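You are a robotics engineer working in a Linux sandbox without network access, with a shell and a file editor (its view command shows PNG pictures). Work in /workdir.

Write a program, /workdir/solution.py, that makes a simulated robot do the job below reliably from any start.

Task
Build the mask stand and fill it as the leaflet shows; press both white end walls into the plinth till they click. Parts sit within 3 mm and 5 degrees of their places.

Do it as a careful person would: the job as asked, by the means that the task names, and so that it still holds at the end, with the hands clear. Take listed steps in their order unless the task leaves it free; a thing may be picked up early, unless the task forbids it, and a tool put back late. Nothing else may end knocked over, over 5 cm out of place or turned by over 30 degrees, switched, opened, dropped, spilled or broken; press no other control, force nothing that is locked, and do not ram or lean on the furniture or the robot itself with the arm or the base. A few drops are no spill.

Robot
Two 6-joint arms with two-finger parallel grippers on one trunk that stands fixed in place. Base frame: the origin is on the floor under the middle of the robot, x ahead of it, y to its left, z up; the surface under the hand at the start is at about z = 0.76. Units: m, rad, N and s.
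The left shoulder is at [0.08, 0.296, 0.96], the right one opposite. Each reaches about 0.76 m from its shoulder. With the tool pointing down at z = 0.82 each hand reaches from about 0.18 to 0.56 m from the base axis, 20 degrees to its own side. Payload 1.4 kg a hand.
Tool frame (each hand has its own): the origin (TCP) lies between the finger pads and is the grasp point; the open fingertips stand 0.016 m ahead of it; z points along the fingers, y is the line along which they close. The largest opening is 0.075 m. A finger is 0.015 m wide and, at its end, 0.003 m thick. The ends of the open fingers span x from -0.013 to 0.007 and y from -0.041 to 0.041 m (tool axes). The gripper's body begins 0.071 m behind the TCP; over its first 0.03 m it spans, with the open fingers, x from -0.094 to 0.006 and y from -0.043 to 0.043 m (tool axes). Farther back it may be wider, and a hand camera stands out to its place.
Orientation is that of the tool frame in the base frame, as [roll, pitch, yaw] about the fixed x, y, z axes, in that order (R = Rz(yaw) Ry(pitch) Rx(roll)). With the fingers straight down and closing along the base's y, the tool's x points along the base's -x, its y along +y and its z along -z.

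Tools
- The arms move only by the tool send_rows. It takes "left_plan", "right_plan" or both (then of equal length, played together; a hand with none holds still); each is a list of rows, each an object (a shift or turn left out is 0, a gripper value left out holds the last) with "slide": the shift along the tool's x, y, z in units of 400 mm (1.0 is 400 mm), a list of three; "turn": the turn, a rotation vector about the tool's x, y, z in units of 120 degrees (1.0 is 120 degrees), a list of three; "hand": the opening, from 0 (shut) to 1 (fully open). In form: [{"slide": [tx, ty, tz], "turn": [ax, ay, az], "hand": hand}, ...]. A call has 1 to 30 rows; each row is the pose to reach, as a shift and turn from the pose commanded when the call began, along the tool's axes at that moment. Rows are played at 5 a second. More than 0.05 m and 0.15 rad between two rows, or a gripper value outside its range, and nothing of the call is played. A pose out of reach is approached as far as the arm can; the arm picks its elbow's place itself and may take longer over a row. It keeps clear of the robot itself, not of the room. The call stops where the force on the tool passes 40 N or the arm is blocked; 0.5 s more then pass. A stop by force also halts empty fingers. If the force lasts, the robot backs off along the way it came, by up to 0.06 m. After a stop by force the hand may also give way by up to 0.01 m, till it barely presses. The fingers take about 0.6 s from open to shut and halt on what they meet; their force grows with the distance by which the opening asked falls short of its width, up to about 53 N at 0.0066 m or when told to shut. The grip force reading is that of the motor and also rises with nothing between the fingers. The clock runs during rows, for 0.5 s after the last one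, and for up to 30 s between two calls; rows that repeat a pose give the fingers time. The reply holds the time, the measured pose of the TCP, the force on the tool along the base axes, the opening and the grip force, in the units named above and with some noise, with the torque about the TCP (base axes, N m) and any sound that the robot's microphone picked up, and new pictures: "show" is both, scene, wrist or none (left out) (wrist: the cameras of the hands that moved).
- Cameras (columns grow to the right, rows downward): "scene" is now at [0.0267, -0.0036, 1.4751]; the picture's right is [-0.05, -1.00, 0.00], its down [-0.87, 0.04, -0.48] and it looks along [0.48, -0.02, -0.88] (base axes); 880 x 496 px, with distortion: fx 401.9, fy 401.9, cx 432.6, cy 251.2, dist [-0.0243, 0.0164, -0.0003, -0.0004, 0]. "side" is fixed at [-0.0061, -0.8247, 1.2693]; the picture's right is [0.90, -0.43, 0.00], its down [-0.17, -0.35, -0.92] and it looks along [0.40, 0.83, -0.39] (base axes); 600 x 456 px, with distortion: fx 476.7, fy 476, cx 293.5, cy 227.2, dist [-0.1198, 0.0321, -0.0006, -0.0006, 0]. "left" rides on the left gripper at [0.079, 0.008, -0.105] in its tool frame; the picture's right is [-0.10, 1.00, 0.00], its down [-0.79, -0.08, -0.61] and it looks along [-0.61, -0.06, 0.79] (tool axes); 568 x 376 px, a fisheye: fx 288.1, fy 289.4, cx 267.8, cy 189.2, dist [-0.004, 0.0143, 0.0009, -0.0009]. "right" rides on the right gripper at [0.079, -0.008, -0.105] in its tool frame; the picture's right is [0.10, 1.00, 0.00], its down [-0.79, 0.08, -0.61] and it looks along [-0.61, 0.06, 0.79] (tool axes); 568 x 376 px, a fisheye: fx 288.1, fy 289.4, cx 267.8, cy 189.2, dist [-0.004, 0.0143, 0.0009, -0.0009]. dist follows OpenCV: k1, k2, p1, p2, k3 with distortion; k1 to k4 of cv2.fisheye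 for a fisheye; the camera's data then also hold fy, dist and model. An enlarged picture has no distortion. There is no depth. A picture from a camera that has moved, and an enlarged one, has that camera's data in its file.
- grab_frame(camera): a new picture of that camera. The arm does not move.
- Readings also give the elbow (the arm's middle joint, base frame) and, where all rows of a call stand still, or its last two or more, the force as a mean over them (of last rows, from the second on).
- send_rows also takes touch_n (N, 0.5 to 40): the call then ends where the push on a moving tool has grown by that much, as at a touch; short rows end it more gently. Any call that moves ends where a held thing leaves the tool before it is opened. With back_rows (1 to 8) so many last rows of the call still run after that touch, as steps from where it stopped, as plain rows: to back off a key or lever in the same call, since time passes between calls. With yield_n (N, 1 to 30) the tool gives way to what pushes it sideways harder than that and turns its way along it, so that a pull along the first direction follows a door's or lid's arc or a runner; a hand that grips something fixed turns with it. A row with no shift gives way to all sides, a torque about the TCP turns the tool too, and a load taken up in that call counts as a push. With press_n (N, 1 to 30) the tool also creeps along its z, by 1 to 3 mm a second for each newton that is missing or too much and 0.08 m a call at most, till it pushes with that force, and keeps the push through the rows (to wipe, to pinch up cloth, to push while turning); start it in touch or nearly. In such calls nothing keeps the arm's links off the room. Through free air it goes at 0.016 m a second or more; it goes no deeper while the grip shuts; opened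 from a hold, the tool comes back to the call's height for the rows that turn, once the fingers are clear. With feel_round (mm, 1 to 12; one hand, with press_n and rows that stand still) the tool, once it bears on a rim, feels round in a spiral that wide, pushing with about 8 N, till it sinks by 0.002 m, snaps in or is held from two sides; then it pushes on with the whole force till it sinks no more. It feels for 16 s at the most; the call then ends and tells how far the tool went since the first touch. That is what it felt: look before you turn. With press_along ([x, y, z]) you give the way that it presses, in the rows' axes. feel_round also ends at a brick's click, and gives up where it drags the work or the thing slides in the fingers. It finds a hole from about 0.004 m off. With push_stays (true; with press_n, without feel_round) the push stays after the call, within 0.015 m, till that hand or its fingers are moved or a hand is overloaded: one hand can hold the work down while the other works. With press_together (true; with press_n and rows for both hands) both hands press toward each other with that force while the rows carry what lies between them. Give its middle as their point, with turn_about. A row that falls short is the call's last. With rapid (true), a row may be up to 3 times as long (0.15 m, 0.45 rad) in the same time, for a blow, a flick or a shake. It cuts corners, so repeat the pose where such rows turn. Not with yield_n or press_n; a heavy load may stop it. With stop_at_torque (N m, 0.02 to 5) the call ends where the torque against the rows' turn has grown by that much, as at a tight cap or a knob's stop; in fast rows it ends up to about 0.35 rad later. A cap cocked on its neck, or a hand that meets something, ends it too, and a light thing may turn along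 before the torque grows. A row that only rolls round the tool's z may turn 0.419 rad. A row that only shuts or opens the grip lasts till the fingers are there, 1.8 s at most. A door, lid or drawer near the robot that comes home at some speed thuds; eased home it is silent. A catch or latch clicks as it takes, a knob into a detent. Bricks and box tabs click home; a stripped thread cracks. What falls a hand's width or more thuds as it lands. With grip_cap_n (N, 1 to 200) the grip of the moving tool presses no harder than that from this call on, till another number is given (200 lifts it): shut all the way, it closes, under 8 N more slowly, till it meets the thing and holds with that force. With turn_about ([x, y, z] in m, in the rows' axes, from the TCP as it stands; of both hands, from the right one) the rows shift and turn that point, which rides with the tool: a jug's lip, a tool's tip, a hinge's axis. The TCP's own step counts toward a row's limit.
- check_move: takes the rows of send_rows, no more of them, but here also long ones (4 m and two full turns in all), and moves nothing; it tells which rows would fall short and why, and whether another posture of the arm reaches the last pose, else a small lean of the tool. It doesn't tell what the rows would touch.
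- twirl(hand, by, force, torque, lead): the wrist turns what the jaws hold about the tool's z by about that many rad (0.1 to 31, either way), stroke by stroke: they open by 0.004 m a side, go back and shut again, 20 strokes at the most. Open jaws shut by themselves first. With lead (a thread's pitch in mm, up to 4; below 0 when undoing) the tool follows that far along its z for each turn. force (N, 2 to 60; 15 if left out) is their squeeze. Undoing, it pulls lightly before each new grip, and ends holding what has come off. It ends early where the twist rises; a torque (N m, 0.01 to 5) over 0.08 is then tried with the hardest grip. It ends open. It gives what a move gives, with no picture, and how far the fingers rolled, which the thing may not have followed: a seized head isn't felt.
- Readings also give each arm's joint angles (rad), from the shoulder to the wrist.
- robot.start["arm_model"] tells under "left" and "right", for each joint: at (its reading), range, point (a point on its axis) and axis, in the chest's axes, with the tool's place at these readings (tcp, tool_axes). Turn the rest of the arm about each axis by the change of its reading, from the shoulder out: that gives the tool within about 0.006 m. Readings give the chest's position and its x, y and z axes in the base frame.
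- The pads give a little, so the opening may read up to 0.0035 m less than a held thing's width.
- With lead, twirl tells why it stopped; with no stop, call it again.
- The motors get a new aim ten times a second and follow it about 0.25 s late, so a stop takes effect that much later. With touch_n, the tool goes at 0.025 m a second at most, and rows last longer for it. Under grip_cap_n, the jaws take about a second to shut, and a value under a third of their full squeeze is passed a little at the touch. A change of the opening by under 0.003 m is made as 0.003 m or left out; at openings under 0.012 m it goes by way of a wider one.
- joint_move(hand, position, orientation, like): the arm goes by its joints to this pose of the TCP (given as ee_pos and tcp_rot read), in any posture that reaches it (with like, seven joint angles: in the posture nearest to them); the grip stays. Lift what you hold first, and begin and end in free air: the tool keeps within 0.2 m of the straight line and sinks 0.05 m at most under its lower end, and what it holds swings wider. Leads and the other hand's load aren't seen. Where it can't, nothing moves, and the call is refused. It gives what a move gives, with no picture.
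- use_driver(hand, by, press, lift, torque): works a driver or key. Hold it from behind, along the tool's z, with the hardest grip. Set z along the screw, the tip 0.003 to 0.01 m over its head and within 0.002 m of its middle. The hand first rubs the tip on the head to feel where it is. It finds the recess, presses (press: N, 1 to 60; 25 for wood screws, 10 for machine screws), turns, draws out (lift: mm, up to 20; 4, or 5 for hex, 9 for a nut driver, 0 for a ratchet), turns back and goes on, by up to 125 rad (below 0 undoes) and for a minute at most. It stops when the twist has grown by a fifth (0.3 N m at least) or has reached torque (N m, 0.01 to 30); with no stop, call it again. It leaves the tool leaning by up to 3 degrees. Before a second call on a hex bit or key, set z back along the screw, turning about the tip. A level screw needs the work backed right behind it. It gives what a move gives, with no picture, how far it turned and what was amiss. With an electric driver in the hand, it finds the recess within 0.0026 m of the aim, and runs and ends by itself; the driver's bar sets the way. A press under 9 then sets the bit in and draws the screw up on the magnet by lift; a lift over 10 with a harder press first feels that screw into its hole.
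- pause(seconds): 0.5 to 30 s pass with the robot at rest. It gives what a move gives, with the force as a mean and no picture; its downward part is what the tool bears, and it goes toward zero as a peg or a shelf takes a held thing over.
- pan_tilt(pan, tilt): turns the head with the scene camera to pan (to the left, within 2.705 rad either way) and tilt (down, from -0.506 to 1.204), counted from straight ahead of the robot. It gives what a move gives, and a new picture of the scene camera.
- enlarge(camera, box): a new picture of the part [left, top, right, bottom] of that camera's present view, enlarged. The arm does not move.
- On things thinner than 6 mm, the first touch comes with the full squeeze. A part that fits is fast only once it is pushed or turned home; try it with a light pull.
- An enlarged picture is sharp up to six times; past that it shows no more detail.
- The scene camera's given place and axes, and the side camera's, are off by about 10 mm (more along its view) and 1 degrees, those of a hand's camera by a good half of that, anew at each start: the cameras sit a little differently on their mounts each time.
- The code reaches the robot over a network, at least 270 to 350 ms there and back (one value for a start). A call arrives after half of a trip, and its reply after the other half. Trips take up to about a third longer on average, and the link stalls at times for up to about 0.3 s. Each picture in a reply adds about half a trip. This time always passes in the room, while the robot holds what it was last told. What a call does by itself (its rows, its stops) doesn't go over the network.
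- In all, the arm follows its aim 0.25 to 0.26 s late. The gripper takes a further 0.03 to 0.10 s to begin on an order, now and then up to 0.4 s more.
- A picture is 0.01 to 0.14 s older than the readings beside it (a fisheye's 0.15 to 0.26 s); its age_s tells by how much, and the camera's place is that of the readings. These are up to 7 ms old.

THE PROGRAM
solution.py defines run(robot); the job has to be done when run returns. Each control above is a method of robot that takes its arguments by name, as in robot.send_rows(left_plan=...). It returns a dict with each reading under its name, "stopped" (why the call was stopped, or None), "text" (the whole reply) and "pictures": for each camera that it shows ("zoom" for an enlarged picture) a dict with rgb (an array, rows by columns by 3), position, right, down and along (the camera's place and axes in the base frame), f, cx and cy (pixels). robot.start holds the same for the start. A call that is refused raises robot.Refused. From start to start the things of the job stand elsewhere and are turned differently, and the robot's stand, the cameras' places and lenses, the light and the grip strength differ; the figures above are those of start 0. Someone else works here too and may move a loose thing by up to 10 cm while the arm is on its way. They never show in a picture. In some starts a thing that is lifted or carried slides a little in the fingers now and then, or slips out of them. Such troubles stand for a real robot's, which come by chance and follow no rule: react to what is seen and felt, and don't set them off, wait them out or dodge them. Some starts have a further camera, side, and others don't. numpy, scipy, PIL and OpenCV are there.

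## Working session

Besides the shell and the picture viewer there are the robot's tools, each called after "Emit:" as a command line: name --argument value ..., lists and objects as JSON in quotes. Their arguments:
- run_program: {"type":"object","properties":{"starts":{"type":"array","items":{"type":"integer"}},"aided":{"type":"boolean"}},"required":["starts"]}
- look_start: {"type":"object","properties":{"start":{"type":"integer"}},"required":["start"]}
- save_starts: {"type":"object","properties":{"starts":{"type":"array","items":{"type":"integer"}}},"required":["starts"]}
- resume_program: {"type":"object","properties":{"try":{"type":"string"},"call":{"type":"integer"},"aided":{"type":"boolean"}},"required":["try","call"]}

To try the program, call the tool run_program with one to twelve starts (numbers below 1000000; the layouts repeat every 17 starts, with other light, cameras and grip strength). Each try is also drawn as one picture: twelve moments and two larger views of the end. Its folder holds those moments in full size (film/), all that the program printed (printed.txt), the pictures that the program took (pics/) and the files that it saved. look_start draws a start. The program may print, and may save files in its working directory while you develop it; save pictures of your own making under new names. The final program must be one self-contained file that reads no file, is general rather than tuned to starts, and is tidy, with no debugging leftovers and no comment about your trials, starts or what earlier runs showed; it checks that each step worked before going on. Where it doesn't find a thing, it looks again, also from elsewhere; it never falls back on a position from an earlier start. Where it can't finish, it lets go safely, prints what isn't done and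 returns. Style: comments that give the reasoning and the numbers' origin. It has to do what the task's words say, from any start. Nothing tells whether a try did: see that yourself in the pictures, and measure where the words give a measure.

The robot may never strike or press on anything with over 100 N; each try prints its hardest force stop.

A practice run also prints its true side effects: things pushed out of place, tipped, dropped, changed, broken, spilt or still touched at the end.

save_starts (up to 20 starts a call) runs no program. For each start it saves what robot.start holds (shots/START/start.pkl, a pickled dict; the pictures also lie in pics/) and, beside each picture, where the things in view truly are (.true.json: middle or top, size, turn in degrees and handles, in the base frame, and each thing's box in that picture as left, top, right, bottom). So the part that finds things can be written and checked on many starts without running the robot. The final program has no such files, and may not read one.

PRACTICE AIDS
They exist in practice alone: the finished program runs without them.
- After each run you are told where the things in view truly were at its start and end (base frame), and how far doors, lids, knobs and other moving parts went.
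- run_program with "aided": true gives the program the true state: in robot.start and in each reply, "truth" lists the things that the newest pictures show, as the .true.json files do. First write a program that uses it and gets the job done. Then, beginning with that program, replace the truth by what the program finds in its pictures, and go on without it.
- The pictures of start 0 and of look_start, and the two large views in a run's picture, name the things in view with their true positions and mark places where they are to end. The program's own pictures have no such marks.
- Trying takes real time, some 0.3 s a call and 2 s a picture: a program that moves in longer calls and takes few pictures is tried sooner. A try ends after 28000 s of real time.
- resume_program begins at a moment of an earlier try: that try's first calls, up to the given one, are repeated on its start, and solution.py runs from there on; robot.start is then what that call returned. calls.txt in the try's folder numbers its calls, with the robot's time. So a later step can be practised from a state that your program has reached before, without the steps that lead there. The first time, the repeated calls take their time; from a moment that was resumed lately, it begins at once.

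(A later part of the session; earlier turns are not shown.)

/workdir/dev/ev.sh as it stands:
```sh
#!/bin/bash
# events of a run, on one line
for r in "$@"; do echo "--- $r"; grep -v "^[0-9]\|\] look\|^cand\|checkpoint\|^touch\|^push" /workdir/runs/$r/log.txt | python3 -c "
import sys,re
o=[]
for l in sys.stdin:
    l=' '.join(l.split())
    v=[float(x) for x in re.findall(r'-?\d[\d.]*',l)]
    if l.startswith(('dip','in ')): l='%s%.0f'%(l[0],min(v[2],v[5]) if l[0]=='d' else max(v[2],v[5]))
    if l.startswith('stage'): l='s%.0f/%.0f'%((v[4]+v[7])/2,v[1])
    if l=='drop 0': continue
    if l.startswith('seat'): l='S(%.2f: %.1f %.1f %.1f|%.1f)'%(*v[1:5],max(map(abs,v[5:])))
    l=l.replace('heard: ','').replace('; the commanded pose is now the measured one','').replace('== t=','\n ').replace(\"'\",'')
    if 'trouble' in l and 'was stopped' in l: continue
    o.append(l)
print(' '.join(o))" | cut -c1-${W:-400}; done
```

```bash
cd /workdir; W=900 dev/ev.sh 055_start182 055_start202
```

```text
--- 055_start182

 79 [left wall] lying [ 1.78 -33.18 -10.09 5.71 116.76 -11.06] [ 0.98 -0.02 0.2 ] stroker left 2.1 [ 0.32 -0.54 -0.78] [ 0.32 0.84 -0.44] slope 23 lying [ 2.21 -33.26 -10.94 5.75 116.7 -11.21] [ 0.98 -0.02 0.21] stroker left 1.8 [ 0.32 -0.54 -0.78] [ 0.32 0.84 -0.44] slope 23 start [-1.09 -1.78 -6.11] [ 0.98 -0.02 0.21] stroker left 1.8 [ 0.32 -0.54 -0.78] [ 0.32 0.84 -0.44] slope 23 start [-2.24 1.42 -1.97] [ 0.98 -0.02 0.21] stroker left 1.8 [ 0.32 -0.54 -0.78] [ 0.32 0.84 -0.44] slope 23 start [ 1.24 -0.43 2.13] [ 0.98 -0.02 0.21] start [ 2.41 -0.39 7.92] end [ 4.32 2.34 -2.37] sized 343 0.88 truth 17 [0.583, 0.022, 0.811] mine 17.4 [598.1 13.49 810.4 ] short 16.4 [ 13.64 116.8 -4.77 18.25 -33.12 -6.15] [-6.48 40.56 87.64] sized 277 0.94 truth 0 [0.571, 0.022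, 0.813] mine 0.1 [585.59 13.42 812.83] short -0.9 [ 14.28 116.78 -0.13 19.39 -33.13 -0.29] [-4.89 40.95 87.83] 
 143 [left wall] lying [ 1.19 -31.32 -10.43 4.13 118.65 -10.89] [ 0.99 -0.02 0.16] stroker left 2.3 [ 0.33 -0.54 -0.78] [ 0.32 0.84 -0.44] slope 26 lying [ 1.52 -31.35 -10.88 3.99 118.63 -10.82] [ 0.99 -0.02 0.16] stroker left 2.2 [ 0.33 -0.54 -0.78] [ 0.32 0.84 -0.44] slope 25 start [-0.42 0.89 -1.23] [ 0.99 -0.02 0.16] stroker left 2.2 [ 0.33 -0.54 -0.78] [ 0.32 0.84 -0.44] slope 25 start [ 0.14 -0.4 4.72] [ 0.99 -0.02 0.16] stroker left 2.2 [ 0.33 -0.54 -0.78] [ 0.32 0.84 -0.44] slope 25 start [ 1.79 -0.01 2.68] [ 0.99 -0.02 0.16] start [-3.73 1.18 -1.4 ] end [-24. 10.1 -37.32] 
 203 [left wall] lying [ -0.33 117.25 -10.63 -0.23 -32.75 -10.85] [1. 0. 0.] stroker left 4.6 [ 0.21 -0.75 -0.63] [ 0.33 0.66 -0.67] slope 33 lying [ -0.4 117.21 -10.21 -0.12 -32.79 -10.86] [1. 0. 0.01] stroker left 4.5 [ 0.21 -0.75 -0.63] [ 0.33 0.66 -0.67] slope 33 start [-2.15 1.91 -0.67] [ 1. -0. 0.01] stroker left 4.5 [ 0.21 -0.75 -0.63] [ 0.33 0.66 -0.67] slope 33 start [ 0.31 -1.68 4.82] [ 1. -0. 0.01] stroker left 4.5 [ 0.21 -0.75 -0.63] [ 0.33 0.66 -0.67] slope 33 start [-0.08 -6.02 -3.46] [ 1. -0. 0.01] start [0.8 1.66 7.85] end [ 5.91 1.48 -3.7 ] sized 388 0.87 truth 21 [0.584, 0.022, 0.811] mine 20.6 [599.73 13.52 809.81] short 19.6 [ 12.51 116.89 -5.2 17.62 -33.01 -7.04] [-7.22 40.16 87.12] sized 335 0.96 truth 0 [0.569, 0.022, 0.813] mine 0.1 [584.65 13.52 812.52] short -0.9 [ 12.73 116.98 -0.43 19. -32.89 -0.63] [-6.09 39.55 88.61] 
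 269 [left wall] lying [ 3.91 -29.18 -10.99 9.81 120.7 -10.4 ] [ 1. -0.04 0. ] stroker left 6.6 [ 0.35 -0.57 -0.74] [ 0.33 0.82 -0.47] slope 38 lying [ 4.41 -29.24 -11.37 10.03 120.65 -10.34] [ 1. -0.04 0.01] stroker left 6.4 [ 0.35 -0.57 -0.74] [ 0.33 0.82 -0.47] slope 38 start [ 3.5 -2.12 8.55] [ 1. -0.04 0.01] stroker left 6.5 [ 0.35 -0.57 -0.74] [ 0.33 0.82 -0.47] slope 38 start [-3.37 1.77 -6.73] [ 1. -0.04 0.01] stroker left 6.5 [ 0.35 -0.57 -0.74] [ 0.33 0.82 -0.47] slope 38 start [ 0.37 -1.46 4.54] [ 1. -0.04 0.01] start [ 4.77 -0.1 19.75] end [ 5.31 -1.25 -1.63] sized 345 0.86 truth 20 [0.584, 0.022, 0.81] mine 20.0 [599.45 12.99 810.22] short 19.0 [ 11.16 116.7 -4.13 19.28 -33.05 -7.27] [-6.69 41.55 88.4 ] sized 282 0.95 truth 0 [0.569, 0.022, 0.813] mine 0.3 [585.21 13.1 812.85] short -0.7 [ 11.89 116.81 -0.06 20.73 -32.93 -0.42] [-4.65 41.38 89.12] 
 336 [left wall] lying [ 10.83 117.09 -10.01 16.23 -32.8 -11.18] [ 1. 0.04 -0. ] stroker left 11.4 [ 0.41 -0.66 -0.63] [ 0.37 0.75 -0.55] slope 45 lying [ 10.66 117.16 -10.16 15.84 -32.75 -11.43] [1. 0.03 0.01] stroker left 11.0 [ 0.41 -0.66 -0.63] [ 0.37 0.75 -0.55] slope 44 start [ 0.1 -1.66 6.08] [1. 0.03 0.01] stroker left 10.9 [ 0.41 -0.66 -0.63] [ 0.37 0.75 -0.55] slope 44 start [ 1.79 -0.77 6.16] [1. 0.03 0.01] stroker left 10.8 [ 0.41 -0.66 -0.63] [ 0.37 0.75 -0.55] slope 44 start [ 0.82 -0.65 -4.48] [1. 0.03 0.04] start [-1.23 -1.5 3.35] end [-24.2 12.75 -47.72] 
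 396 [left wall] lying [ -0.54 117.38 -10.07 -0.31 -32.62 -11.03] [1. 0. 0.] stroker left 4.6 [ 0.21 -0.75 -0.63] [ 0.33 0.66 -0.67] slope 33 lying [ -0.84 117.11 -9.7 -0.27 -32.89 -10.77] [1. 0. 0.01] stroker left 4.4 [ 0.21 -0.75 -0.63] [ 0.33 0.66 -0.67] slope 33 start [-1.96 1.71 -3.81] [ 1. -0. 0.01] stroker left 4.4 [ 0.21 -0.75 -0.63] [ 0.33 0.66 -0.67] slope 33 start [ 2.47 -0.48 7.74] [ 1. -0. 0.01] stroker left 4.4 [ 0.21 -0.75 -0.63] [ 0.33 0.66 -0.67] slope 33 start [-2.34 -3.66 -7.75] [1. 0. 0.01] start [ 1.78 1.92 -2.51] end [ 5.06 1.53 -3.09] sized 390 0.92 truth 21 [0.584, 0.021, 0.81] mine 20.8 [600.64 12.74 809.61] short 19.8 [ 12.35 116.36 -4.91 19.23 -33.46 -7.72] [-8.82 41.13 86.92] sized 334 0.97 truth 0 [0.569, 0.021, 0.813] mine 0.2 [585.51 12.69 812.6 ] short -0.8 [ 12.56 116.37 -0.28 20.8 -33.41 -0.66] [-7.56 40.13 88.23] 
 464 [left wall] trouble the yellow bundle does not stand up 
 483 [left wall] plan left wall 1.0 skid 0.23 6 d-8 steer [-0.18 -1.55 -1.78 0.45 -1.55 -2.08] steer [ 0.65 -0.61 2.31 0.39 -0.61 1.81] steer [ 0.71 -0.33 1.82 0.78 -0.33 1.53] steer [ 3.27 -2.24 8.56 2.81 -2.25 7.44] steer [ 2.66 -1.81 7.96 2.92 -1.82 7.08] steer [-0.73 -0.35 -1.27 -0.54 -0.35 -1.28] i-9 s2/0 S(0.87: 0.1 -0.3 1.8|0.1) 
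 602 [right wall] plan right wall 0.8 skid -0.2 3 d-9 steer [-0.39 1.79 0.1 -0.57 1.79 0.62] steer [-0.33 1.89 -0.43 -0.7 1.89 0.08] steer [-0.03 1.8 0.11 0.52 1.79 0.63] steer [-0.24 1.71 0.41 0.03 1.71 0.7 ] steer [-0.32 -0.44 -1.52 -0.17 -0.44 -1.51] i-9 S(0.93: 0.0 0.0 1.5|0.1) [273] snap again left wall l 22.44504399639261 [290] snap again right wall r 27.70036100847785 
 779 [blue panel] plan blue panel 1.4 d-11 i-11 s74/0 s51/5 s23/5 s0/5 S(0.96: 0.1 -0.1 0.7|0.2) 
 897 [orange panel] plan orange panel 1.3 d-4 i-11 s72/6 s38/5 [386] pop s7/2 [390] snap s3/4 S(0.98: 0.3 0.3 0.6|0.2) 
 1010 [green panel] plan green panel 1.3 d-6 i-5 s87/5 s59/4 s31/4 s1/2 S(0.97: -0.2 -0.0 0.8|0.3) 
 1132 [yellow bundle] lying [ 9.69 116.36 -10.12 16.65 -33.47 -11.04] [1. 0.05 0. ] stroker right 9.9 [ 0.37 0.64 -0.67] [ 0.37 -0.76 -0.53] slope 43 lying [ 9.73 115.76 -10.66 16.62 -34.08 -11.58] [1. 0.05 0. ] stroker right 9.7 [ 0.37 0.64 -0.67] [ 0.37 -0.76 -0.53] slope 43 start [1.63 3.7 5.09] [1. 0.04 0.01] stroker right 10.0 [ 0.37 0.64 -0.67] [ 0.37 -0.76 -0.53] slope 43 start [-2.2 -3.35 -3.86] [1. 0.04 0.01] stroker right 9.8 [ 0.37 0.64 -0.67] [ 0.37 -0.76 -0.53] slope 43 start [2.3 2.99 8.07] [1. 0.04 0.01] start [-0.1 0.66 4.98] end [ 4.29 0.62 -3.59] sized 387 0.84 truth 23 [0.586, 0.023, 0.809] mine 23.5 [602.99 14.68 808.38] short 22.5 [ 12.38 -32.88 -6.43 19.66 116.93 -8.56] [-12.98 -38.86 86.46] sized 291 0.95 truth 0 [0.57, 0.023, 0.813] mine 0.4 [586.38 14.65 812.73] short -1.2 [ 14. -32.99 -0.71 21.64 116.81 0.24] [-11.14 -39.02 87.43] 
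 1188 [yellow bundle] lying [ 10.38 -32.26 -10.69 16.87 117.6 -10.45] [ 1. -0.04 -0. ] stroker left 8.4 [ 0.23 -0.78 -0.59] [ 0.56 0.6 -0.57] slope 40 lying [ 10.78 -32.25 -11.69 16.79 117.63 -10.99] [ 1. -0.04 0. ] stroker left 8.1 [ 0.23 -0.78 -0.59] [ 0.56 0.6 -0.57] slope 40 start [0.57 1.88 1.38] [ 1. -0.04 0. ] stroker left 8.0 [ 0.23 -0.78 -0.59] [ 0.56 0.6 -0.57] slope 40 start [ 0.05 -0.11 -0.57] [ 1. -0.04 0. ] start [4.52 0.15 7.78] end [ 3.03 -0.06 -3.33] sized 359 0.89 truth 13 [0.578, 0.021, 0.812] mine 13.6 [594.87 12.75 811.08] short 12.6 [ 13.02 116.16 -3.81 18.4 -33.73 -5.22] [ 0.92 39.59 87.53] sized 324 0.93 truth 1 [0.569, 0.021, 0.813] mine 0.6 [585.73 12.91 812.12] short -0.4 [ 13.37 116.49 -0.75 19.85 -33.37 -1.37] [ 2.05 39.62 88.02] 
 1249 [yellow bundle] lying [ 9.25 116.44 -10.05 13.86 -33.49 -10.51] [ 1. 0.03 -0.01] stroker right 9.8 [ 0.37 0.64 -0.67] [ 0.37 -0.76 -0.53] slope 43 lying [ 9.38 116.44 -10.6 14.27 -33.48 -11.52] [1. 0.03 0. ] stroker right 9.3 [ 0.37 0.64 -0.67] [ 0.37 -0.76 -0.53] slope 42 start [-1.61 0.26 1.95] [1. 0.03 0.01] stroker right 9.3 [ 0.37 0.64 -0.67] [ 0.37 -0.76 -0.53] slope 42 start [-0.74 -1.09 -4. ] [1. 0.03 0.01] stroker right 9.4 [ 0.37 0.64 -0.67] [ 0.37 -0.76 -0.53] slope 42 start [-1.68 -0.5 -6.15] [1. 0.03 0.01] start [ 5.92 1.09 11.31] end [ 2.11 -0.16 -1.96] sized 367 0.85 truth 22 [0.586, 0.025, 0.809] mine 21.7 [603.1 16.93 808.45] short 20.7 [ 12.49 -30.85 -5.98 22.52 118.79 -8.94] [-13.29 -41.86 87.5 ] sized 291 0.96 truth 0 [0.572, 0.025, 0.813] mine 0.4 [588.05 16.86 812.74] short -0.9 [ 14.04 -30.97 -0.79 24.52 118.66 0.2 ] [-11.16 -41.95 87.65] 
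 1313 [yellow bundle] lying [ 11.64 -31. -10.45 22.02 118.64 -10.41] [ 1. -0.07 -0.01] stroker left 9.5 [ 0.37 -0.6 -0.71] [ 0.34 0.8 -0.5 ] slope 42 lying [ 12.05 -30.93 -11.6 21.9 118.74 -10.57] [ 1. -0.07 0.01] stroker left 9.0 [ 0.37 -0.6 -0.71] [ 0.34 0.8 -0.5 ] slope 42 start [ 1.78 -1.45 1.57] [ 1. -0.07 0.01] stroker left 9.2 [ 0.37 -0.6 -0.71] [ 0.34 0.8 -0.5 ] slope 42 start [-0.69 0.3 -1.98] [ 1. -0.07 0.01] stroker left 9.1 [ 0.37 -0.6 -0.71] [ 0.34 0.8 -0.5 ] slope 42 start [-0.28 -0.63 1.21] [ 1. -0.07 0.01] start [1.29 0.44 8.28] end [ 3.44 -2.71 -1.09] sized 341 0.91 truth 16 [0.582, 0.018, 0.811] mine 15.8 [597.75 9.69 810.75] short 14.8 [ 10.77 113.7 -3.15 22.92 -35.76 -6.85] [-1.64 41.54 89.13] sized 285 0.95 truth 0 [0.571, 0.018, 0.813] mine 0.1 [587.11 9.79 812.68] short -0.9 [ 12.1 113.72 -0.27 24.56 -35.76 -0.45] [-0.2 41.3 89.92] 
 1379 [yellow bundle] lying [ 8.64 113.82 -8.84 20.75 -35.68 -10.85] [ 1. 0.08 -0.01] stroker left 10.4 [ 0.4 -0.66 -0.63] [ 0.37 0.75 -0.55] slope 43 lying [ 9.54 113.8 -10.57 20.75 -35.78 -11.65] [1. 0.07 0.01] stroker left 9.7 [ 0.4 -0.66 -0.63] [ 0.37 0.75 -0.55] slope 43 start [-0.67 -1.04 -9.08] [1. 0.07 0.04] stroker left 8.1 [ 0.4 -0.66 -0.63] [ 0.37 0.75 -0.55] slope 40 start [ 1.22 -2.57 10.21] [0.99 0.08 0.07] stroker left 8.7 [ 0.42 -0.67 -0.61] [ 0.39 0.74 -0.55] slope 41 start [ 2.66 -4.26 5.54] [1. 0.07 0.07] start [2.83 0.09 7.66] end [-22.32 12.45 -43.91] 
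 1439 [yellow bundle] lying [ -0.63 -37.69 -10.93 -0.55 112.31 -10.38] [ 1. -0. 0.] stroker left 4.5 [ 0.21 -0.75 -0.63] [ 0.34 0.66 -0.67] slope 33 lying [ -0.32 -37.79 -11.22 -0.12 112.21 -10.9 ] [ 1. -0. 0.01] stroker left 4.3 [ 0.21 -0.75 -0.63] [ 0.34 0.66 -0.67] slope 33 start [-1.48 -0.39 -1.43] [ 1. -0.01 0.01] stroker left 4.3 [ 0.21 -0.75 -0.63] [ 0.34 0.66 -0.67] slope 33 start [1. 0.63 1.42] [ 1. -0.01 0.01] start [4.71 0.83 6.15] end [-19.84 9.33 -35.73] 
 1496 [yellow bundle] trouble the yellow bundle does not stand up 
 1515 [yellow bundle] plan blue bundle 2.3 d-11 i-14 s69/0 s37/0 s5/0 s1/0 S(0.83: 1.0 2.4 0.5|0.3) S(0.87: 0.2 1.2 0.1|0.2) S(0.86: -1.6 -0.4 0.1|0.2) S(0.88: -1.6 0.9 0.1|0.2) S(0.86: -0.8 1.2 0.1|0.1) S(0.89: -1.1 0.8 0.1|0.4) 
 1734 [yellow bundle] lying [ -0.17 111.54 -10.83 -0.07 -38.46 -11.57] [1. 0. 0.01] stroker left 4.3 [ 0.21 -0.75 -0.63] [ 0.34 0.66 -0.67] slope 32 lying [ -0.1 111.19 -11.23 0.08 -38.81 -11.7 ] [1. 0. 0.01] stroker left 4.3 [ 0.21 -0.75 -0.63] [ 0.34 0.66 -0.67] slope 32 start [-1.51 0.75 -1.87] [ 1. -0.01 0.01] stroker left 4.3 [ 0.21 -0.75 -0.63] [ 0.34 0.66 -0.67] slope 32 start [-2.69 1.49 -6.07] [ 1. -0. 0.01] stroker left 4.3 [ 0.21 -0.75 -0.63] [ 0.34 0.66 -0.67] slope 32 start [ 0.45 -1.59 4.43] [ 1. -0.01 0.01] start [ 1.56 0.19 -2.71] end [ 6.61 0.87 -3.49] sized 394 0.87 truth 24 [0.585, 0.018, 0.81] mine 24.1 [601.97 8.95 808.47] short 23.1 [ 12.55 112.25 -6.49 16.58 -37.69 -8.25] [-11.75 38.62 87.12] sized 341 0.95 truth 0 [0.568, 0.017, 0.813] mine 0.1 [585.3 9.04 812.28] short -1.0 [ 13.96 112.43 -0.62 19.29 -37.47 -0.86] [-10.85 37.39 88.4 ] 
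 1790 [yellow bundle] lying [ 8.08 112.12 -7.94 13.49 -37.77 -9.3 ] [ 1. 0.04 -0.01] stroker right 10.2 [ 0.38 0.64 -0.67] [ 0.37 -0.77 -0.53] slope 43 lying [ 10.61 112.13 -11.13 15.77 -37.78 -11.99] [1. 0.03 0.01] stroker right 9.4 [ 0.38 0.64 -0.67] [ 0.37 -0.77 -0.53] slope 42 start [-1.53 -0.96 0.54] [1. 0.03 0.01] stroker right 9.4 [ 0.38 0.64 -0.67] [ 0.37 -0.77 -0.53] slope 42 start [-3.14 -2.33 -7.75] [1. 0.03 0.01] stroker right 9.4 [ 0.38 0.64 -0.67] [ 0.37 -0.77 -0.53] slope 42 start [0.31 0.47 1.39] [1. 0.03 0.01] start [ 3.31 -0.42 7.45] end [-21.22 -11.62 -39.08] 
 1850 [yellow bundle] lying [ -0.6 -31.69 -10.98 -0.39 118.31 -10.52] [ 1. -0. 0.01] stroker left 4.5 [ 0.21 -0.75 -0.63] [ 0.33 0.66 -0.67] slope 33 lying [ -0.22 118.21 -10.93 0.05 -31.79 -11.66] [1. 0. 0.01] stroker left 4.4 [ 0.21 -0.75 -0.63] [ 0.33 0.66 -0.67] slope 33 start [-0.88 3.71 -3.78] [ 1. -0. 0.01] stroker left 4.4 [ 0.21 -0.75 -0.63] [ 0.33 0.66 -0.67] slope 33 start [0.42 0.44 3.63] [ 1. -0.01 0.01] stroker left 4.4 [ 0.21 -0.75 -0.63] [ 0.33 0.66 -0.67] slope 33 start [ 0.45 -1.06 0.53] [ 1. -0.01 0.01] start [-0.09 0.14 -1.08] end [ 7.06 0.76 -3.68] sized 396 0.87 truth 25 [0.585, 0.025, 0.809] mine 24.9 [602.46 16.54 808.38] short 23.9 [ 12.04 119.92 -6.32 16.74 -29.99 -8.52] [-12.24 37.59 86.94] sized 340 0.95 truth 0 [0.568, 0.025, 0.813] mine 0.2 [585.17 16.58 812.43] short -1.1 [ 13.45 120.09 -0.38 19.57 -29.79 -0.76] [-11.4 36.75 87.84] 
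 1916 [yellow bundle] lying [ 9.64 119.59 -10.27 14.38 -30.33 -10.43] [ 1. 0.03 -0.01] stroker right 9.7 [ 0.37 0.64 -0.67] [ 0.38 -0.76 -0.53] slope 43 lying [ 10.01 119.5 -10.93 14.99 -30.42 -11.56] [1. 0.03 0.01] stroker right 9.2 [ 0.37 0.64 -0.67] [ 0.38 -0.76 -0.53] slope 42 start [ 0.36 1.73 -0.31] [1. 0.03 0.01] stroker right 9.4 [ 0.37 0.64 -0.67] [ 0.38 -0.76 -0.53] slope 42 start [-0.3 -0.38 -4.84] [1. 0.03 0.01] stroker right 9.3 [ 0.37 0.64 -0.67] [ 0.38 -0.76 -0.53] slope 42 start [ 0.67 -0.67 3.1 ] [1. 0.03 0.01] start [ 3.33 -0.33 7.8 ] end [-23.18 -11.68 -39.94] 
 1975 [yellow bundle] lying [ -0.25 125.22 -10.78 -0.21 -24.78 -10.87] [1. 0. 0.01] stroker left 4.0 [ 0.21 -0.71 -0.67] [ 0.31 0.7 -0.64] slope 31 lying [ -0.15 125.29 -10.96 0.06 -24.7 -11.8 ] [1. 0. 0.01] stroker left 4.0 [ 0.21 -0.71 -0.67] [ 0.31 0.7 -0.64] slope 31 start [-4.33 8.61 -1.34] [ 1. -0. 0.01] stroker left 4.5 [ 0.23 -0.72 -0.65] [ 0.33 0.69 -0.65] slope 33 start [-1.71 2.12 -3.1 ] [ 1. -0. 0.01] stroker left 4.4 [ 0.23 -0.72 -0.65] [ 0.33 0.69 -0.65] slope 33 start [1.58 0.56 3.08] [ 1. -0.01 0.01] start [ 3.11 -0.1 6.93] end [ 5.99 0.87 -2.11] sized 367 0.89 truth 24 [0.584, 0.032, 0.81] mine 23.6 [601.98 23.04 808.69] short 22.6 [ 12.48 126.4 -6.16 17.37 -23.5 -8.19] [-12.33 38.21 87.7 ] sized 335 0.96 truth 0 [0.567, 0.032, 0.813] mine 0.1 [584.9 23.08 812.32] short -0.9 [ 13.12 126.53 -0.59 19.16 -23.34 -0.82] [-11.33 37.71 88.68] 
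 2044 [yellow bundle] lying [ 9.92 126.94 -10.2 12.8 -23.03 -11.29] [ 1. 0.02 -0.01] stroker left 5.3 [ 0.34 -0.53 -0.78] [ 0.3 0.84 -0.44] slope 35 lying [ 10.39 127.16 -10.53 13.03 -22.82 -11.57] [1. 0.02 0.01] stroker left 4.8 [ 0.34 -0.53 -0.78] [ 0.3 0.84 -0.44] slope 34 start [-1.49 -1.17 -3.25] [1. 0.02 0.01] stroker left 4.7 [ 0.34 -0.53 -0.78] [ 0.3 0.84 -0.44] slope 34 start [0.98 0.7 3.45] [1. 0.01 0.01] stroker left 4.8 [ 0.34 -0.53 -0.78] [ 0.3 0.84 -0.44] slope 34 start [1.59 0.32 4.54] [1. 0.01 0.01] start [1. 0.27 3.96] end [ 6.42 0.37 -2.86] sized 417 0.84 truth 23 [0.583, 0.031, 0.81] mine 22.7 [601.16 22.89 808.87] short 21.7 [ 12.61 126.19 -6.19 16.96 -23.74 -7.87] [-10.04 39.59 87.72] sized 266 0.96 truth 0 [0.567, 0.031, 0.813] mine 0.2 [584.63 22.77 812.56] short -1.2 [ 13.86 125.97 -0.47 18.2 -23.96 -0.34] [-8.17 39.81 87.6 ] 
< truncated lines 29-63 >
...44 -53.06] 
 2310 [yellow bundle] lying [ -1.16 113.74 -10.81 -0.89 -36.26 -10.71] [1. 0. 0.] stroker left 29.0 [ 0.65 -0.42 -0.63] [ 0.38 0.9 -0.2 ] slope 57 lying [ -0.33 -36.45 -10.65 -0.1 113.55 -11.02] [ 1. -0. 0.01] stroker left 28.2 [ 0.65 -0.42 -0.63] [ 0.38 0.9 -0.2 ] slope 57 start [-2.13 -0.35 -9.74] [ 1. -0.02 0.01] stroker left 28.1 [ 0.65 -0.42 -0.63] [ 0.38 0.9 -0.2 ] slope 57 start [-1.24 -1.26 3.04] [ 1. -0.02 0.01] stroker left 28.2 [ 0.65 -0.42 -0.63] [ 0.38 0.9 -0.2 ] slope 57 start [-0.27 0.38 3.85] [ 1. -0.02 0.01] start [3.55 0.17 9.42] end [-23.68 6.71 -48.55] 
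 2371 [yellow bundle] trouble the yellow bundle does not stand up again left wall l 35.40183611057483 [930] snap again right wall l 23.267359110994956 
 2469 [yellow bundle] lying [ -0.91 -37.45 -10.57 -0.83 112.55 -10.95] [ 1. -0. 0.] stroker left 28.9 [ 0.65 -0.42 -0.63] [ 0.39 0.9 -0.2 ] slope 57 lying [ 0.17 -36.96 -10.93 0.25 113.04 -10.94] [ 1. -0. 0.01] stroker left 27.9 [ 0.65 -0.42 -0.63] [ 0.39 0.9 -0.2 ] slope 57 start [-2.09 2.38 0.58] [ 1. -0.03 0.01] stroker left 27.9 [ 0.65 -0.42 -0.63] [ 0.39 0.9 -0.2 ] slope 57 start [-3.96 -0.55 -6.46] [ 1. -0.02 0.01] stroker left 27.8 [ 0.65 -0.42 -0.63] [ 0.39 0.9 -0.2 ] slope 57 start [-2.5 0.67 -6.07] [ 1. -0.02 0.01] start [ 3.98 -1.18 10.93] end [-22.98 7.11 -50.64] 
 2525 [yellow bundle] lying [ -0.54 112.43 -10.88 -0.52 -37.57 -10.8 ] [1. 0. 0.01] stroker left 28.6 [ 0.65 -0.42 -0.63] [ 0.39 0.9 -0.2 ] slope 57 lying [ -0.49 -37.79 -10.39 -0.08 112.21 -10.73] [ 1. -0. 0.01] stroker left 27.8 [ 0.65 -0.42 -0.63] [ 0.39 0.9 -0.2 ] slope 57 start [-1.64 1.13 -0.08] [ 1. -0.02 0.01] stroker left 27.8 [ 0.65 -0.42 -0.63] [ 0.39 0.9 -0.2 ] slope 57 start [-1.5 0.54 0.08] [ 1. -0.02 0.01] start [ 4.14 -0.76 11.41] end [-23.27 6.2 -48.44] 
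 2582 [yellow bundle] lying [ -0.9 110.83 -10.6 -0.6 -39.17 -10.87] [1. 0. 0.01] stroker left 28.7 [ 0.65 -0.42 -0.63] [ 0.39 0.9 -0.2 ] slope 57 lying [ -0.82 110.47 -10.03 -0.48 -39.53 -10.32] [1. 0. 0.01] stroker left 27.9 [ 0.65 -0.42 -0.63] [ 0.39 0.9 -0.2 ] slope 57 start [-1.44 2.1 -0.36] [ 1. -0.02 0.01] stroker left 27.9 [ 0.65 -0.42 -0.63] [ 0.39 0.9 -0.2 ] slope 57 start [-1.78 2.53 -5.6 ] [ 1. -0.02 0.01] stroker left 28.0 [ 0.65 -0.42 -0.63] [ 0.39 0.9 -0.2 ] slope 57 start [ 1.14 -2.37 4.06] [ 1. -0.02 0.01] start [ 2.38 -1.91 9.2 ] end [-22.59 7.02 -48.72] 
 2644 [yellow bundle] lying [ -0.82 109.76 -10.8 -0.7 -40.24 -10.91] [1. 0. 0.01] stroker left 28.4 [ 0.65 -0.42 -0.63] [ 0.39 0.9 -0.2 ] slope 57 lying [ -0.71 109.3 -10.15 -0.46 -40.7 -10.36] [1. 0. 0.01] stroker left 27.8 [ 0.65 -0.42 -0.63] [ 0.39 0.9 -0.2 ] slope 57 start [-1.89 0.78 3.37] [ 1. -0.02 0.01] stroker left 27.8 [ 0.65 -0.42 -0.63] [ 0.39 0.9 -0.2 ] slope 57 start [ 1.41 -0.17 4.6 ] [ 1. -0.02 0.01] stroker left 27.8 [ 0.65 -0.42 -0.63] [ 0.39 0.9 -0.2 ] slope 57 start [-1.29 -0.33 -0.53] [ 1. -0.02 0.01] start [ 3.04 -1.29 10.03] end [-22.99 7.37 -49. ] 
 2707 [yellow bundle] lying [ -1. 108.56 -10.67 -0.63 -41.44 -11.08] [1. 0. 0.01] stroker left 28.4 [ 0.65 -0.42 -0.63] [ 0.39 0.9 -0.2 ] slope 57 lying [ -0.72 108.12 -10.11 -0.34 -41.88 -10.49] [1. 0. 0.01] stroker left 27.7 [ 0.65 -0.42 -0.63] [ 0.39 0.9 -0.2 ] slope 57 start [ 1.94 -1.31 10.98] [ 1. -0.02 0.01] stroker left 27.8 [ 0.65 -0.42 -0.63] [ 0.39 0.9 -0.2 ] slope 57 start [-4.27 2.57 -9.66] [ 1. -0.02 0.01] stroker left 27.8 [ 0.65 -0.42 -0.63] [ 0.39 0.9 -0.2 ] slope 57 start [ 4.54 -2.44 15.54] [ 1. -0.02 0.01] start [ 1.06 -1.5 5.39] end [-23.4 6.21 -51.59] 
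 2771 [yellow bundle] lying [ -0.87 107.28 -10.69 -0.43 -42.72 -11.06] [1. 0. 0.01] stroker left 28.3 [ 0.65 -0.43 -0.63] [ 0.39 0.9 -0.2 ] slope 57 lying [ -0.45 106.92 -10.38 -0.32 -43.08 -10.54] [1. 0. 0.01] stroker left 27.6 [ 0.65 -0.43 -0.63] [ 0.39 0.9 -0.2 ] slope 57 start [0.33 1.15 3.36] [ 1. -0.02 0.01] stroker left 27.7 [ 0.65 -0.43 -0.63] [ 0.39 0.9 -0.2 ] slope 57 start [-0.05 -1.4 2.2 ] [ 1. -0.02 0.01] stroker left 27.6 [ 0.65 -0.43 -0.63] [ 0.39 0.9 -0.2 ] slope 57 start [-0.34 -0.63 2.16] [ 1. -0.02 0.01] start [ 3.36 -0.96 8.24] end [-22.81 7.32 -48.95] 
 2833 [yellow bundle] trouble the yellow bundle does not stand up 
 2854 [yellow bundle] lying [ -0.86 106.76 -10.64 -0.31 -43.24 -11.21] [1. 0. 0.01] stroker left 26.7 [ 0.65 -0.43 -0.63] [ 0.21 0.9 -0.39] slope 56 lying [ -0.54 106.35 -10.25 -0.24 -43.65 -10.6 ] [1. 0. 0.01] stroker left 25.8 [ 0.65 -0.43 -0.63] [ 0.21 0.9 -0.39] slope 56 start [ 1.57 -1.03 12. ] [ 1. -0.02 0.01] stroker left 25.9 [ 0.65 -0.43 -0.63] [ 0.21 0.9 -0.39] slope 56 start [-2.86 0.63 -1.9 ] [ 1. -0.02 0.01] stroker left 25.9 [ 0.65 -0.43 -0.63] [ 0.21 0.9 -0.39] slope 56 start [-2.57 2.97 -8.84] [ 1. -0.02 0.01] start [ 5.58 0.41 14.8 ] end [-23.41 6.57 -48.81] 
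 2900 [yellow bundle] lying [ -0.51 105.11 -10.83 -0.23 -44.89 -11.13] [1. 0. 0.01] stroker left 28.1 [ 0.65 -0.43 -0.63] [ 0.4 0.9 -0.2] slope 57 lying [ -0.38 104.69 -10.47 -0.3 -45.31 -10.48] [1. 0. 0.01] stroker left 27.6 [ 0.65 -0.43 -0.63] [ 0.4 0.9 -0.2] slope 57 start [0.37 0.53 6.55] [ 1. -0.02 0.01] stroker left 27.6 [ 0.65 -0.43 -0.63] [ 0.4 0.9 -0.2] slope 57 start [ 0.49 -0.86 3.04] [ 1. -0.02 0.01] stroker left 27.6 [ 0.65 -0.43 -0.63] [ 0.4 0.9 -0.2] slope 57 start [1.25 2.86 2.4 ] [ 1. -0.02 0.01] start [ 3.03 -0.28 10.01] end [-24.87 7.06 -51.89] 
 2960 [yellow bundle] lying [ -0.59 103.99 -11.09 -0.29 -46.01 -10.91] [1. 0. 0.01] stroker left 26.2 [ 0.65 -0.43 -0.63] [ 0.22 0.9 -0.39] slope 56 lying [ -0.36 103.64 -10.47 -0.28 -46.36 -10.42] [1. 0. 0.01] stroker left 25.6 [ 0.65 -0.43 -0.63] [ 0.22 0.9 -0.39] slope 56 start [-4.45 0.31 -3.89] [ 1. -0.02 0.02] stroker left 25.5 [ 0.65 -0.43 -0.63] [ 0.22 0.9 -0.39] slope 56 start [-1.3 2.37 2.55] [ 1. -0.02 0.01] stroker left 25.7 [ 0.65 -0.43 -0.63] [ 0.22 0.9 -0.39] slope 56 start [ -2.25 -2.61 -12.51] [ 1. -0.02 0.01] start [-0.13 0.07 1.02] end [-20.66 7.43 -45.1 ] 
 3022 [yellow bundle] lying [ -0.51 103.19 -11.13 -0.32 -46.81 -11.29] [1. 0. 0.01] stroker left 26.3 [ 0.65 -0.43 -0.63] [ 0.22 0.9 -0.39] slope 56 lying [ -0.33 102.69 -10.48 -0.17 -47.31 -10.55] [1. 0. 0.01] stroker left 25.5 [ 0.65 -0.43 -0.63] [ 0.22 0.9 -0.39] slope 56 start [-2.18 2.85 3.6 ] [ 1. -0.02 0.01] stroker left 25.6 [ 0.65 -0.43 -0.63] [ 0.22 0.9 -0.39] slope 56 start [-1.86 -1.32 -3.26] [ 1. -0.02 0.01] stroker left 25.6 [ 0.65 -0.43 -0.63] [ 0.22 0.9 -0.39] slope 56 start [-1.7 1.78 1.87] [ 1. -0.02 0.01] start [ 3.77 -0.57 12.23] end [-21.53 7.09 -45.64] 
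 3083 [yellow bundle] lying [ -0.38 101.27 -11.02 -0.23 -48.73 -10.8 ] [1. 0. 0.01] stroker left 28.1 [ 0.65 -0.43 -0.63] [ 0.4 0.89 -0.2 ] slope 57 lying [ -0.13 101.05 -10.61 -0.09 -48.95 -10.63] [1. 0. 0.02] stroker left 27.3 [ 0.65 -0.43 -0.63] [ 0.4 0.89 -0.2 ] slope 57 start [ 1.07 -1.91 7.03] [ 1. -0.02 0.01] stroker left 27.4 [ 0.65 -0.43 -0.63] [ 0.4 0.89 -0.2 ] slope 57 start [2.2 0.9 5.61] [ 1. -0.02 0.01] stroker left 27.4 [ 0.65 -0.43 -0.63] [ 0.4 0.89 -0.2 ] slope 57 start [ 0.4 -1.68 2.8 ] [ 1. -0.02 0.01] start [-0.4 -0.02 3.01] end [-23.86 8.89 -50.59] 
 3144 [yellow bundle] lying [ -0.57 101.14 -10.87 -0.19 -48.86 -11.06] [1. 0. 0.01] stroker left 26.2 [ 0.65 -0.43 -0.63] [ 0.22 0.89 -0.39] slope 56 lying [ -0.26 100.67 -10.54 -0.09 -49.33 -10.59] [1. 0. 0.01] stroker left 25.4 [ 0.65 -0.43 -0.63] [ 0.22 0.89 -0.39] slope 55 start [-1.28 -2.41 -7.45] [ 1. -0.02 0.02] stroker left 25.3 [ 0.65 -0.43 -0.63] [ 0.22 0.89 -0.39] slope 55 start [-2.95 0.59 -4.4 ] [ 1. -0.02 0.02] stroker left 25.3 [ 0.65 -0.43 -0.63] [ 0.22 0.89 -0.39] slope 55 start [-0.35 0.39 -4.24] [ 1. -0.02 0.02] start [ 2.68 -1.66 8.6 ] end [-22.57 7.08 -44.31] 
 3206 [yellow bundle] trouble the yellow bundle does not stand up 
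 3226 [yellow bundle] lying [ -0.43 99.12 -10.88 -0.17 -50.88 -10.91] [1. 0. 0.01] stroker left 26.2 [ 0.64 -0.43 -0.63] [ 0.22 0.89 -0.39] slope 56 lying [ -0.26 98.69 -10.57 -0.14 -51.31 -10.59] [1. 0. 0.01] stroker left 25.3 [ 0.64 -0.43 -0.63] [ 0.22 0.89 -0.39] slope 55 start [-2.5 2.14 4.07] [ 1. -0.02 0.01] stroker left 25.4 [ 0.64 -0.43 -0.63] [ 0.22 0.89 -0.39] slope 55 start [-1.94 -2.41 -4.61] [ 1. -0.02 0.01] stroker left 25.4 [ 0.64 -0.43 -0.63] [ 0.22 0.89 -0.39] slope 55 start [-0.08 0.55 5.41] [ 1. -0.02 0.01] start [ 2.27 -1.3 9.88] end [-23.8 7.43 -49.78] 
 3273 [yellow bundle] lying [ -0.11 -52.95 -11.28 0.46 97.05 -11.54] [ 1. -0. 0.01] stroker left 27.6 [ 0.64 -0.44 -0.63] [ 0.41 0.89 -0.2 ] slope 57 lying [ -0.09 -53.28 -10.7 -0.03 96.72 -10.79] [ 1. -0. 0.02] stroker left 27.2 [ 0.64 -0.44 -0.63] [ 0.41 0.89 -0.2 ] slope 56 start [ 2.25 -2.12 6.63] [ 1. -0.02 0.01] stroker left 27.3 [ 0.64 -0.44 -0.63] [ 0.41 0.89 -0.2 ] slope 57 start [-0.57 1.51 1.08] [ 1. -0.02 0.01] start [ 2.62 -0.55 8.96] end [-23.74 7.06 -49.77] 
 3328 [yellow bundle] lying [ -0.48 95.71 -10.85 -0.23 -54.29 -11.06] [1. 0. 0.01] stroker left 26.0 [ 0.64 -0.44 -0.63] [ 0.23 0.89 -0.39] slope 56 lying [ -0.25 95.56 -10.56 -0.11 -54.44 -10.6 ] [1. 0. 0.02] stroker left 29.2 [ 0.66 -0.44 -0.6 ] [ 0.24 0.89 -0.39] slope 57 start [-3.5 1.44 -7.54] [ 1. -0.02 0.01] stroker left 29.2 [ 0.66 -0.44 -0.6 ] [ 0.24 0.89 -0.39] slope 57 start [-0.31 1.28 -7.09] [ 1. -0.02 0.01] stroker left 29.1 [ 0.66 -0.44 -0.6 ] [ 0.24 0.89 -0.39] slope 57 start [11.98 -3.59 18.81] [ 1. -0.02 0.02] start [ 4.31 -2.24 2.77] end [-23.75 7.91 -50.98] 
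 3395 [yellow bundle] lying [ -0.55 94.29 -10.85 -0.44 -55.71 -11.17] [1. 0. 0.01] stroker left 25.9 [ 0.64 -0.44 -0.63] [ 0.23 0.89 -0.39] slope 56 lying [ -0.2 94.04 -10.57 -0.07 -55.96 -10.62] [1. 0. 0.02] stroker left 29.3 [ 0.66 -0.45 -0.6 ] [ 0.24 0.89 -0.39] slope 57 start [ -4.27 3.36 -10.54] [ 1. -0.02 0.02] stroker left 29.2 [ 0.66 -0.45 -0.6 ] [ 0.24 0.89 -0.39] slope 57 start [11.89 1.36 12.31] [ 1. -0.02 0.02] stroker left 28.9 [ 0.66 -0.45 -0.6 ] [ 0.24 0.89 -0.39] slope 57 start [4.3 0.11 1.59] [ 1. -0.02 0.01] start [1.51 0.13 3.82] end [-25.71 8.16 -52.34] 
 3457 [yellow bundle] lying [ 0.06 -56.42 -11.52 0.2 93.58 -11.48] [ 1. -0. 0.01] stroker left 27.5 [ 0.64 -0.44 -0.63] [ 0.41 0.89 -0.2 ] slope 57 lying [ -0.13 93.22 -10.7 -0.09 -56.78 -10.65] [1. 0. 0.02] stroker left 27.1 [ 0.64 -0.44 -0.63] [ 0.41 0.89 -0.2 ] slope 56 start [-2.41 2.61 -6.75] [ 1. -0.02 0.01] stroker left 27.3 [ 0.64 -0.44 -0.63] [ 0.41 0.89 -0.2 ] slope 57 start [-0.97 1.51 -3.31] [ 1. -0.02 0.01] stroker left 27.3 [ 0.64 -0.44 -0.63] [ 0.41 0.89 -0.2 ] slope 57 start [-0.23 -0.27 1.2 ] [ 1. -0.02 0.02] start [ 2.87 -1.2 8.61] end [-24.58 7.89 -48.38] 
 3519 [yellow bundle] lying [ -0.29 92.54 -10.91 -0.22 -57.46 -10.89] [1. 0. 0.01] stroker left 25.6 [ 0.64 -0.44 -0.63] [ 0.23 0.89 -0.39] slope 55 lying [ -0.12 92.36 -10.65 -0.08 -57.64 -10.66] [1. 0. 0.02] stroker left 28.9 [ 0.66 -0.45 -0.6 ] [ 0.24 0.89 -0.39] slope 57 start [-2.41 -0.11 2.88] [ 1. -0.02 0.02] stroker left 29.0 [ 0.66 -0.45 -0.6 ] [ 0.24 0.89 -0.39] slope 57 start [ 2.14 -0.88 1.28] [ 1. -0.02 0.02] stroker left inf [ 0.66 -0.45 -0.6 ] [ 0.24 0.89 -0.39] slope 57 trouble no hand can get at the lying yellow bundle 
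 3563 [yellow bundle] lying [ -0.14 -57.69 -10.63 0.04 92.3 -10.9 ] [ 1. -0. 0.02] stroker left 27.3 [ 0.64 -0.44 -0.63] [ 0.41 0.89 -0.2 ] slope 56 lying [ -0.21 -57.69 -10.47 -0.21 92.31 -10.67] [ 1. -0. 0.01] stroker left 27.5 [ 0.64 -0.44 -0.63] [ 0.41 0.89 -0.2 ] slope 57 start [-0.75 -1.65 2.2 ] [ 1. -0.02 0.02] stroker left 27.5 [ 0.64 -0.44 -0.63] [ 0.41 0.89 -0.2 ] slope 56 start [ 2.46 -1.01 -1.13] [ 1. -0.02 0.02] stroker left 31.2 [ 0.66 -0.45 -0.6 ] [ 0.42 0.89 -0.2 ] slope 58 start [-0.99 1.77 -1.28] [ 1. -0.02 0.02] start [ 3.42 -0.58 7.78] end [-24.01 7.53 -54.62] 
 3621 [yellow bundle] lying [ -0.36 90.79 -11.16 -0.33 -59.21 -10.99] [1. 0. 0.01] stroker left 30.4 [ 0.64 -0.44 -0.63] [ 0.42 0.89 -0.2 ] slope 57 lying [ -0.15 -59.51 -10.52 -0.04 90.49 -10.85] [ 1. -0. 0.02] stroker left 30.3 [ 0.64 -0.44 -0.63] [ 0.42 0.89 -0.2 ] slope 56 start [-0.84 2.36 -7.95] [ 1. -0.02 0.02] stroker left 30.2 [ 0.64 -0.44 -0.63] [ 0.42 0.89 -0.2 ] slope 56 start [ 0.16 -2.26 3.69] [ 1. -0.02 0.02] stroker left 30.2 [ 0.64 -0.44 -0.63] [ 0.42 0.89 -0.2 ] slope 56 start [2.07 0.89 2.68] [ 1. -0.02 0.02] start [0.51 1.3 6.16] end [-25.48 8.05 -50.81] 
 3684 [yellow bundle] lying [ -0.41 89.58 -10.93 -0.09 -60.42 -11.12] [1. 0. 0.01] stroker left 27.7 [ 0.64 -0.44 -0.63] [ 0.42 0.89 -0.2 ] slope 57 lying [ -0.16 89.37 -10.67 -0.1 -60.63 -10.56] [1. 0. 0.02] stroker left 27.2 [ 0.64 -0.44 -0.63] [ 0.42 0.89 -0.2 ] slope 56 start [-2.42 0.28 -4.99] [ 1. -0.02 0.02] stroker left 27.3 [ 0.64 -0.44 -0.63] [ 0.42 0.89 -0.2 ] slope 56 start [-1.38 0.23 7.39] [ 1. -0.02 0.02] stroker left 27.4 [ 0.64 -0.44 -0.63] [ 0.42 0.89 -0.2 ] slope 56 start [-1.35 2.19 -7.51] [ 1. -0.02 0.02] start [-1.81 1.66 -0.52] end [-20.88 5.57 -47.84] 
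 3746 [yellow bundle] lying [ -0.02 -61.96 -11.04 0.05 88.04 -11.2 ] [ 1. -0. 0.02] stroker left 27.4 [ 0.64 -0.44 -0.63] [ 0.42 0.89 -0.2 ] slope 56 lying [ -0. 87.9 -10.74 0.01 -62.1 -10.66] [1. 0. 0.02] stroker left 27.2 [ 0.64 -0.44 -0.63] [ 0.42 0.89 -0.2 ] slope 56 start [ 0.52 -2.18 -0.71] [ 1. -0.02 0.02] stroker left 31.0 [ 0.66 -0.45 -0.6 ] [ 0.43 0.88 -0.2 ] slope 58 start [-3.54 0.97 -2.47] [ 1. -0.02 0.02] stroker left 31.1 [ 0.66 -0.45 -0.6 ] [ 0.43 0.88 -0.2 ] slope 58 start [2.29 0.68 2.78] [ 1. -0.02 0.02] start [-1.07 -0.11 4.72] end [-21.51 6.71 -50.04] 
 3808 [yellow bundle] lying [ -0.07 86.95 -11.08 0.08 -63.05 -10.99] [1. 0. 0.01] stroker left 27.6 [ 0.64 -0.45 -0.63] [ 0.42 0.88 -0.2 ] slope 57 lying [ -0.13 86.77 -10.71 -0.09 -63.23 -10.59] [1. 0. 0.02] stroker left 31.1 [ 0.66 -0.45 -0.6 ] [ 0.43 0.88 -0.2 ] slope 58 start [-1.93 0.96 -1.28] [ 1. -0.02 0.02] stroker left 31.1 [ 0.66 -0.45 -0.6 ] [ 0.43 0.88 -0.2 ] slope 58 start [ -5.34 -0.88 -13.96] [ 1. -0.02 0.02] stroker left 31.1 [ 0.66 -0.45 -0.6 ] [ 0.43 0.88 -0.2 ] slope 58 start [ 2.3 -1.14 5.66] [ 1. -0.02 0.02] start [ 2.37 -1.21 10.5 ] end [-20.91 7.26 -48.54] 
 3871 [yellow bundle] lying [ -0.11 -64.36 -11.02 -0.09 85.64 -11.07] [ 1. -0. 0.01] stroker left 27.6 [ 0.64 -0.45 -0.63] [ 0.42 0.88 -0.2 ] slope 57 lying [ -0.06 -64.65 -10.59 0.03 85.35 -10.82] [ 1. -0. 0.02] stroker left 31.1 [ 0.66 -0.45 -0.6 ] [ 0.43 0.88 -0.2 ] slope 58 start [-1.67 -1.09 -3.12] [ 1. -0.02 0.02] stroker left 31.2 [ 0.66 -0.45 -0.6 ] [ 0.43 0.88 -0.2 ] slope 58 start [-0.23 0.34 4.22] [ 1. -0.02 0.02] stroker left 31.1 [ 0.66 -0.45 -0.6 ] [ 0.43 0.88 -0.2 ] slope 58 start [ 0.18 -1.66 5.15] [ 1. -0.02 0.02] start [ 0.48 -0.91 6.26] end [-23.12 7.41 -53.61] 
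 3934 [yellow bundle] trouble the yellow bundle does not stand up Not finished: the yellow bundle does not stand up. Not done: the yellow bundle is not in its place. Not done: the header rail is not in its place. # end t=3956 real=4013 calls=1462
```

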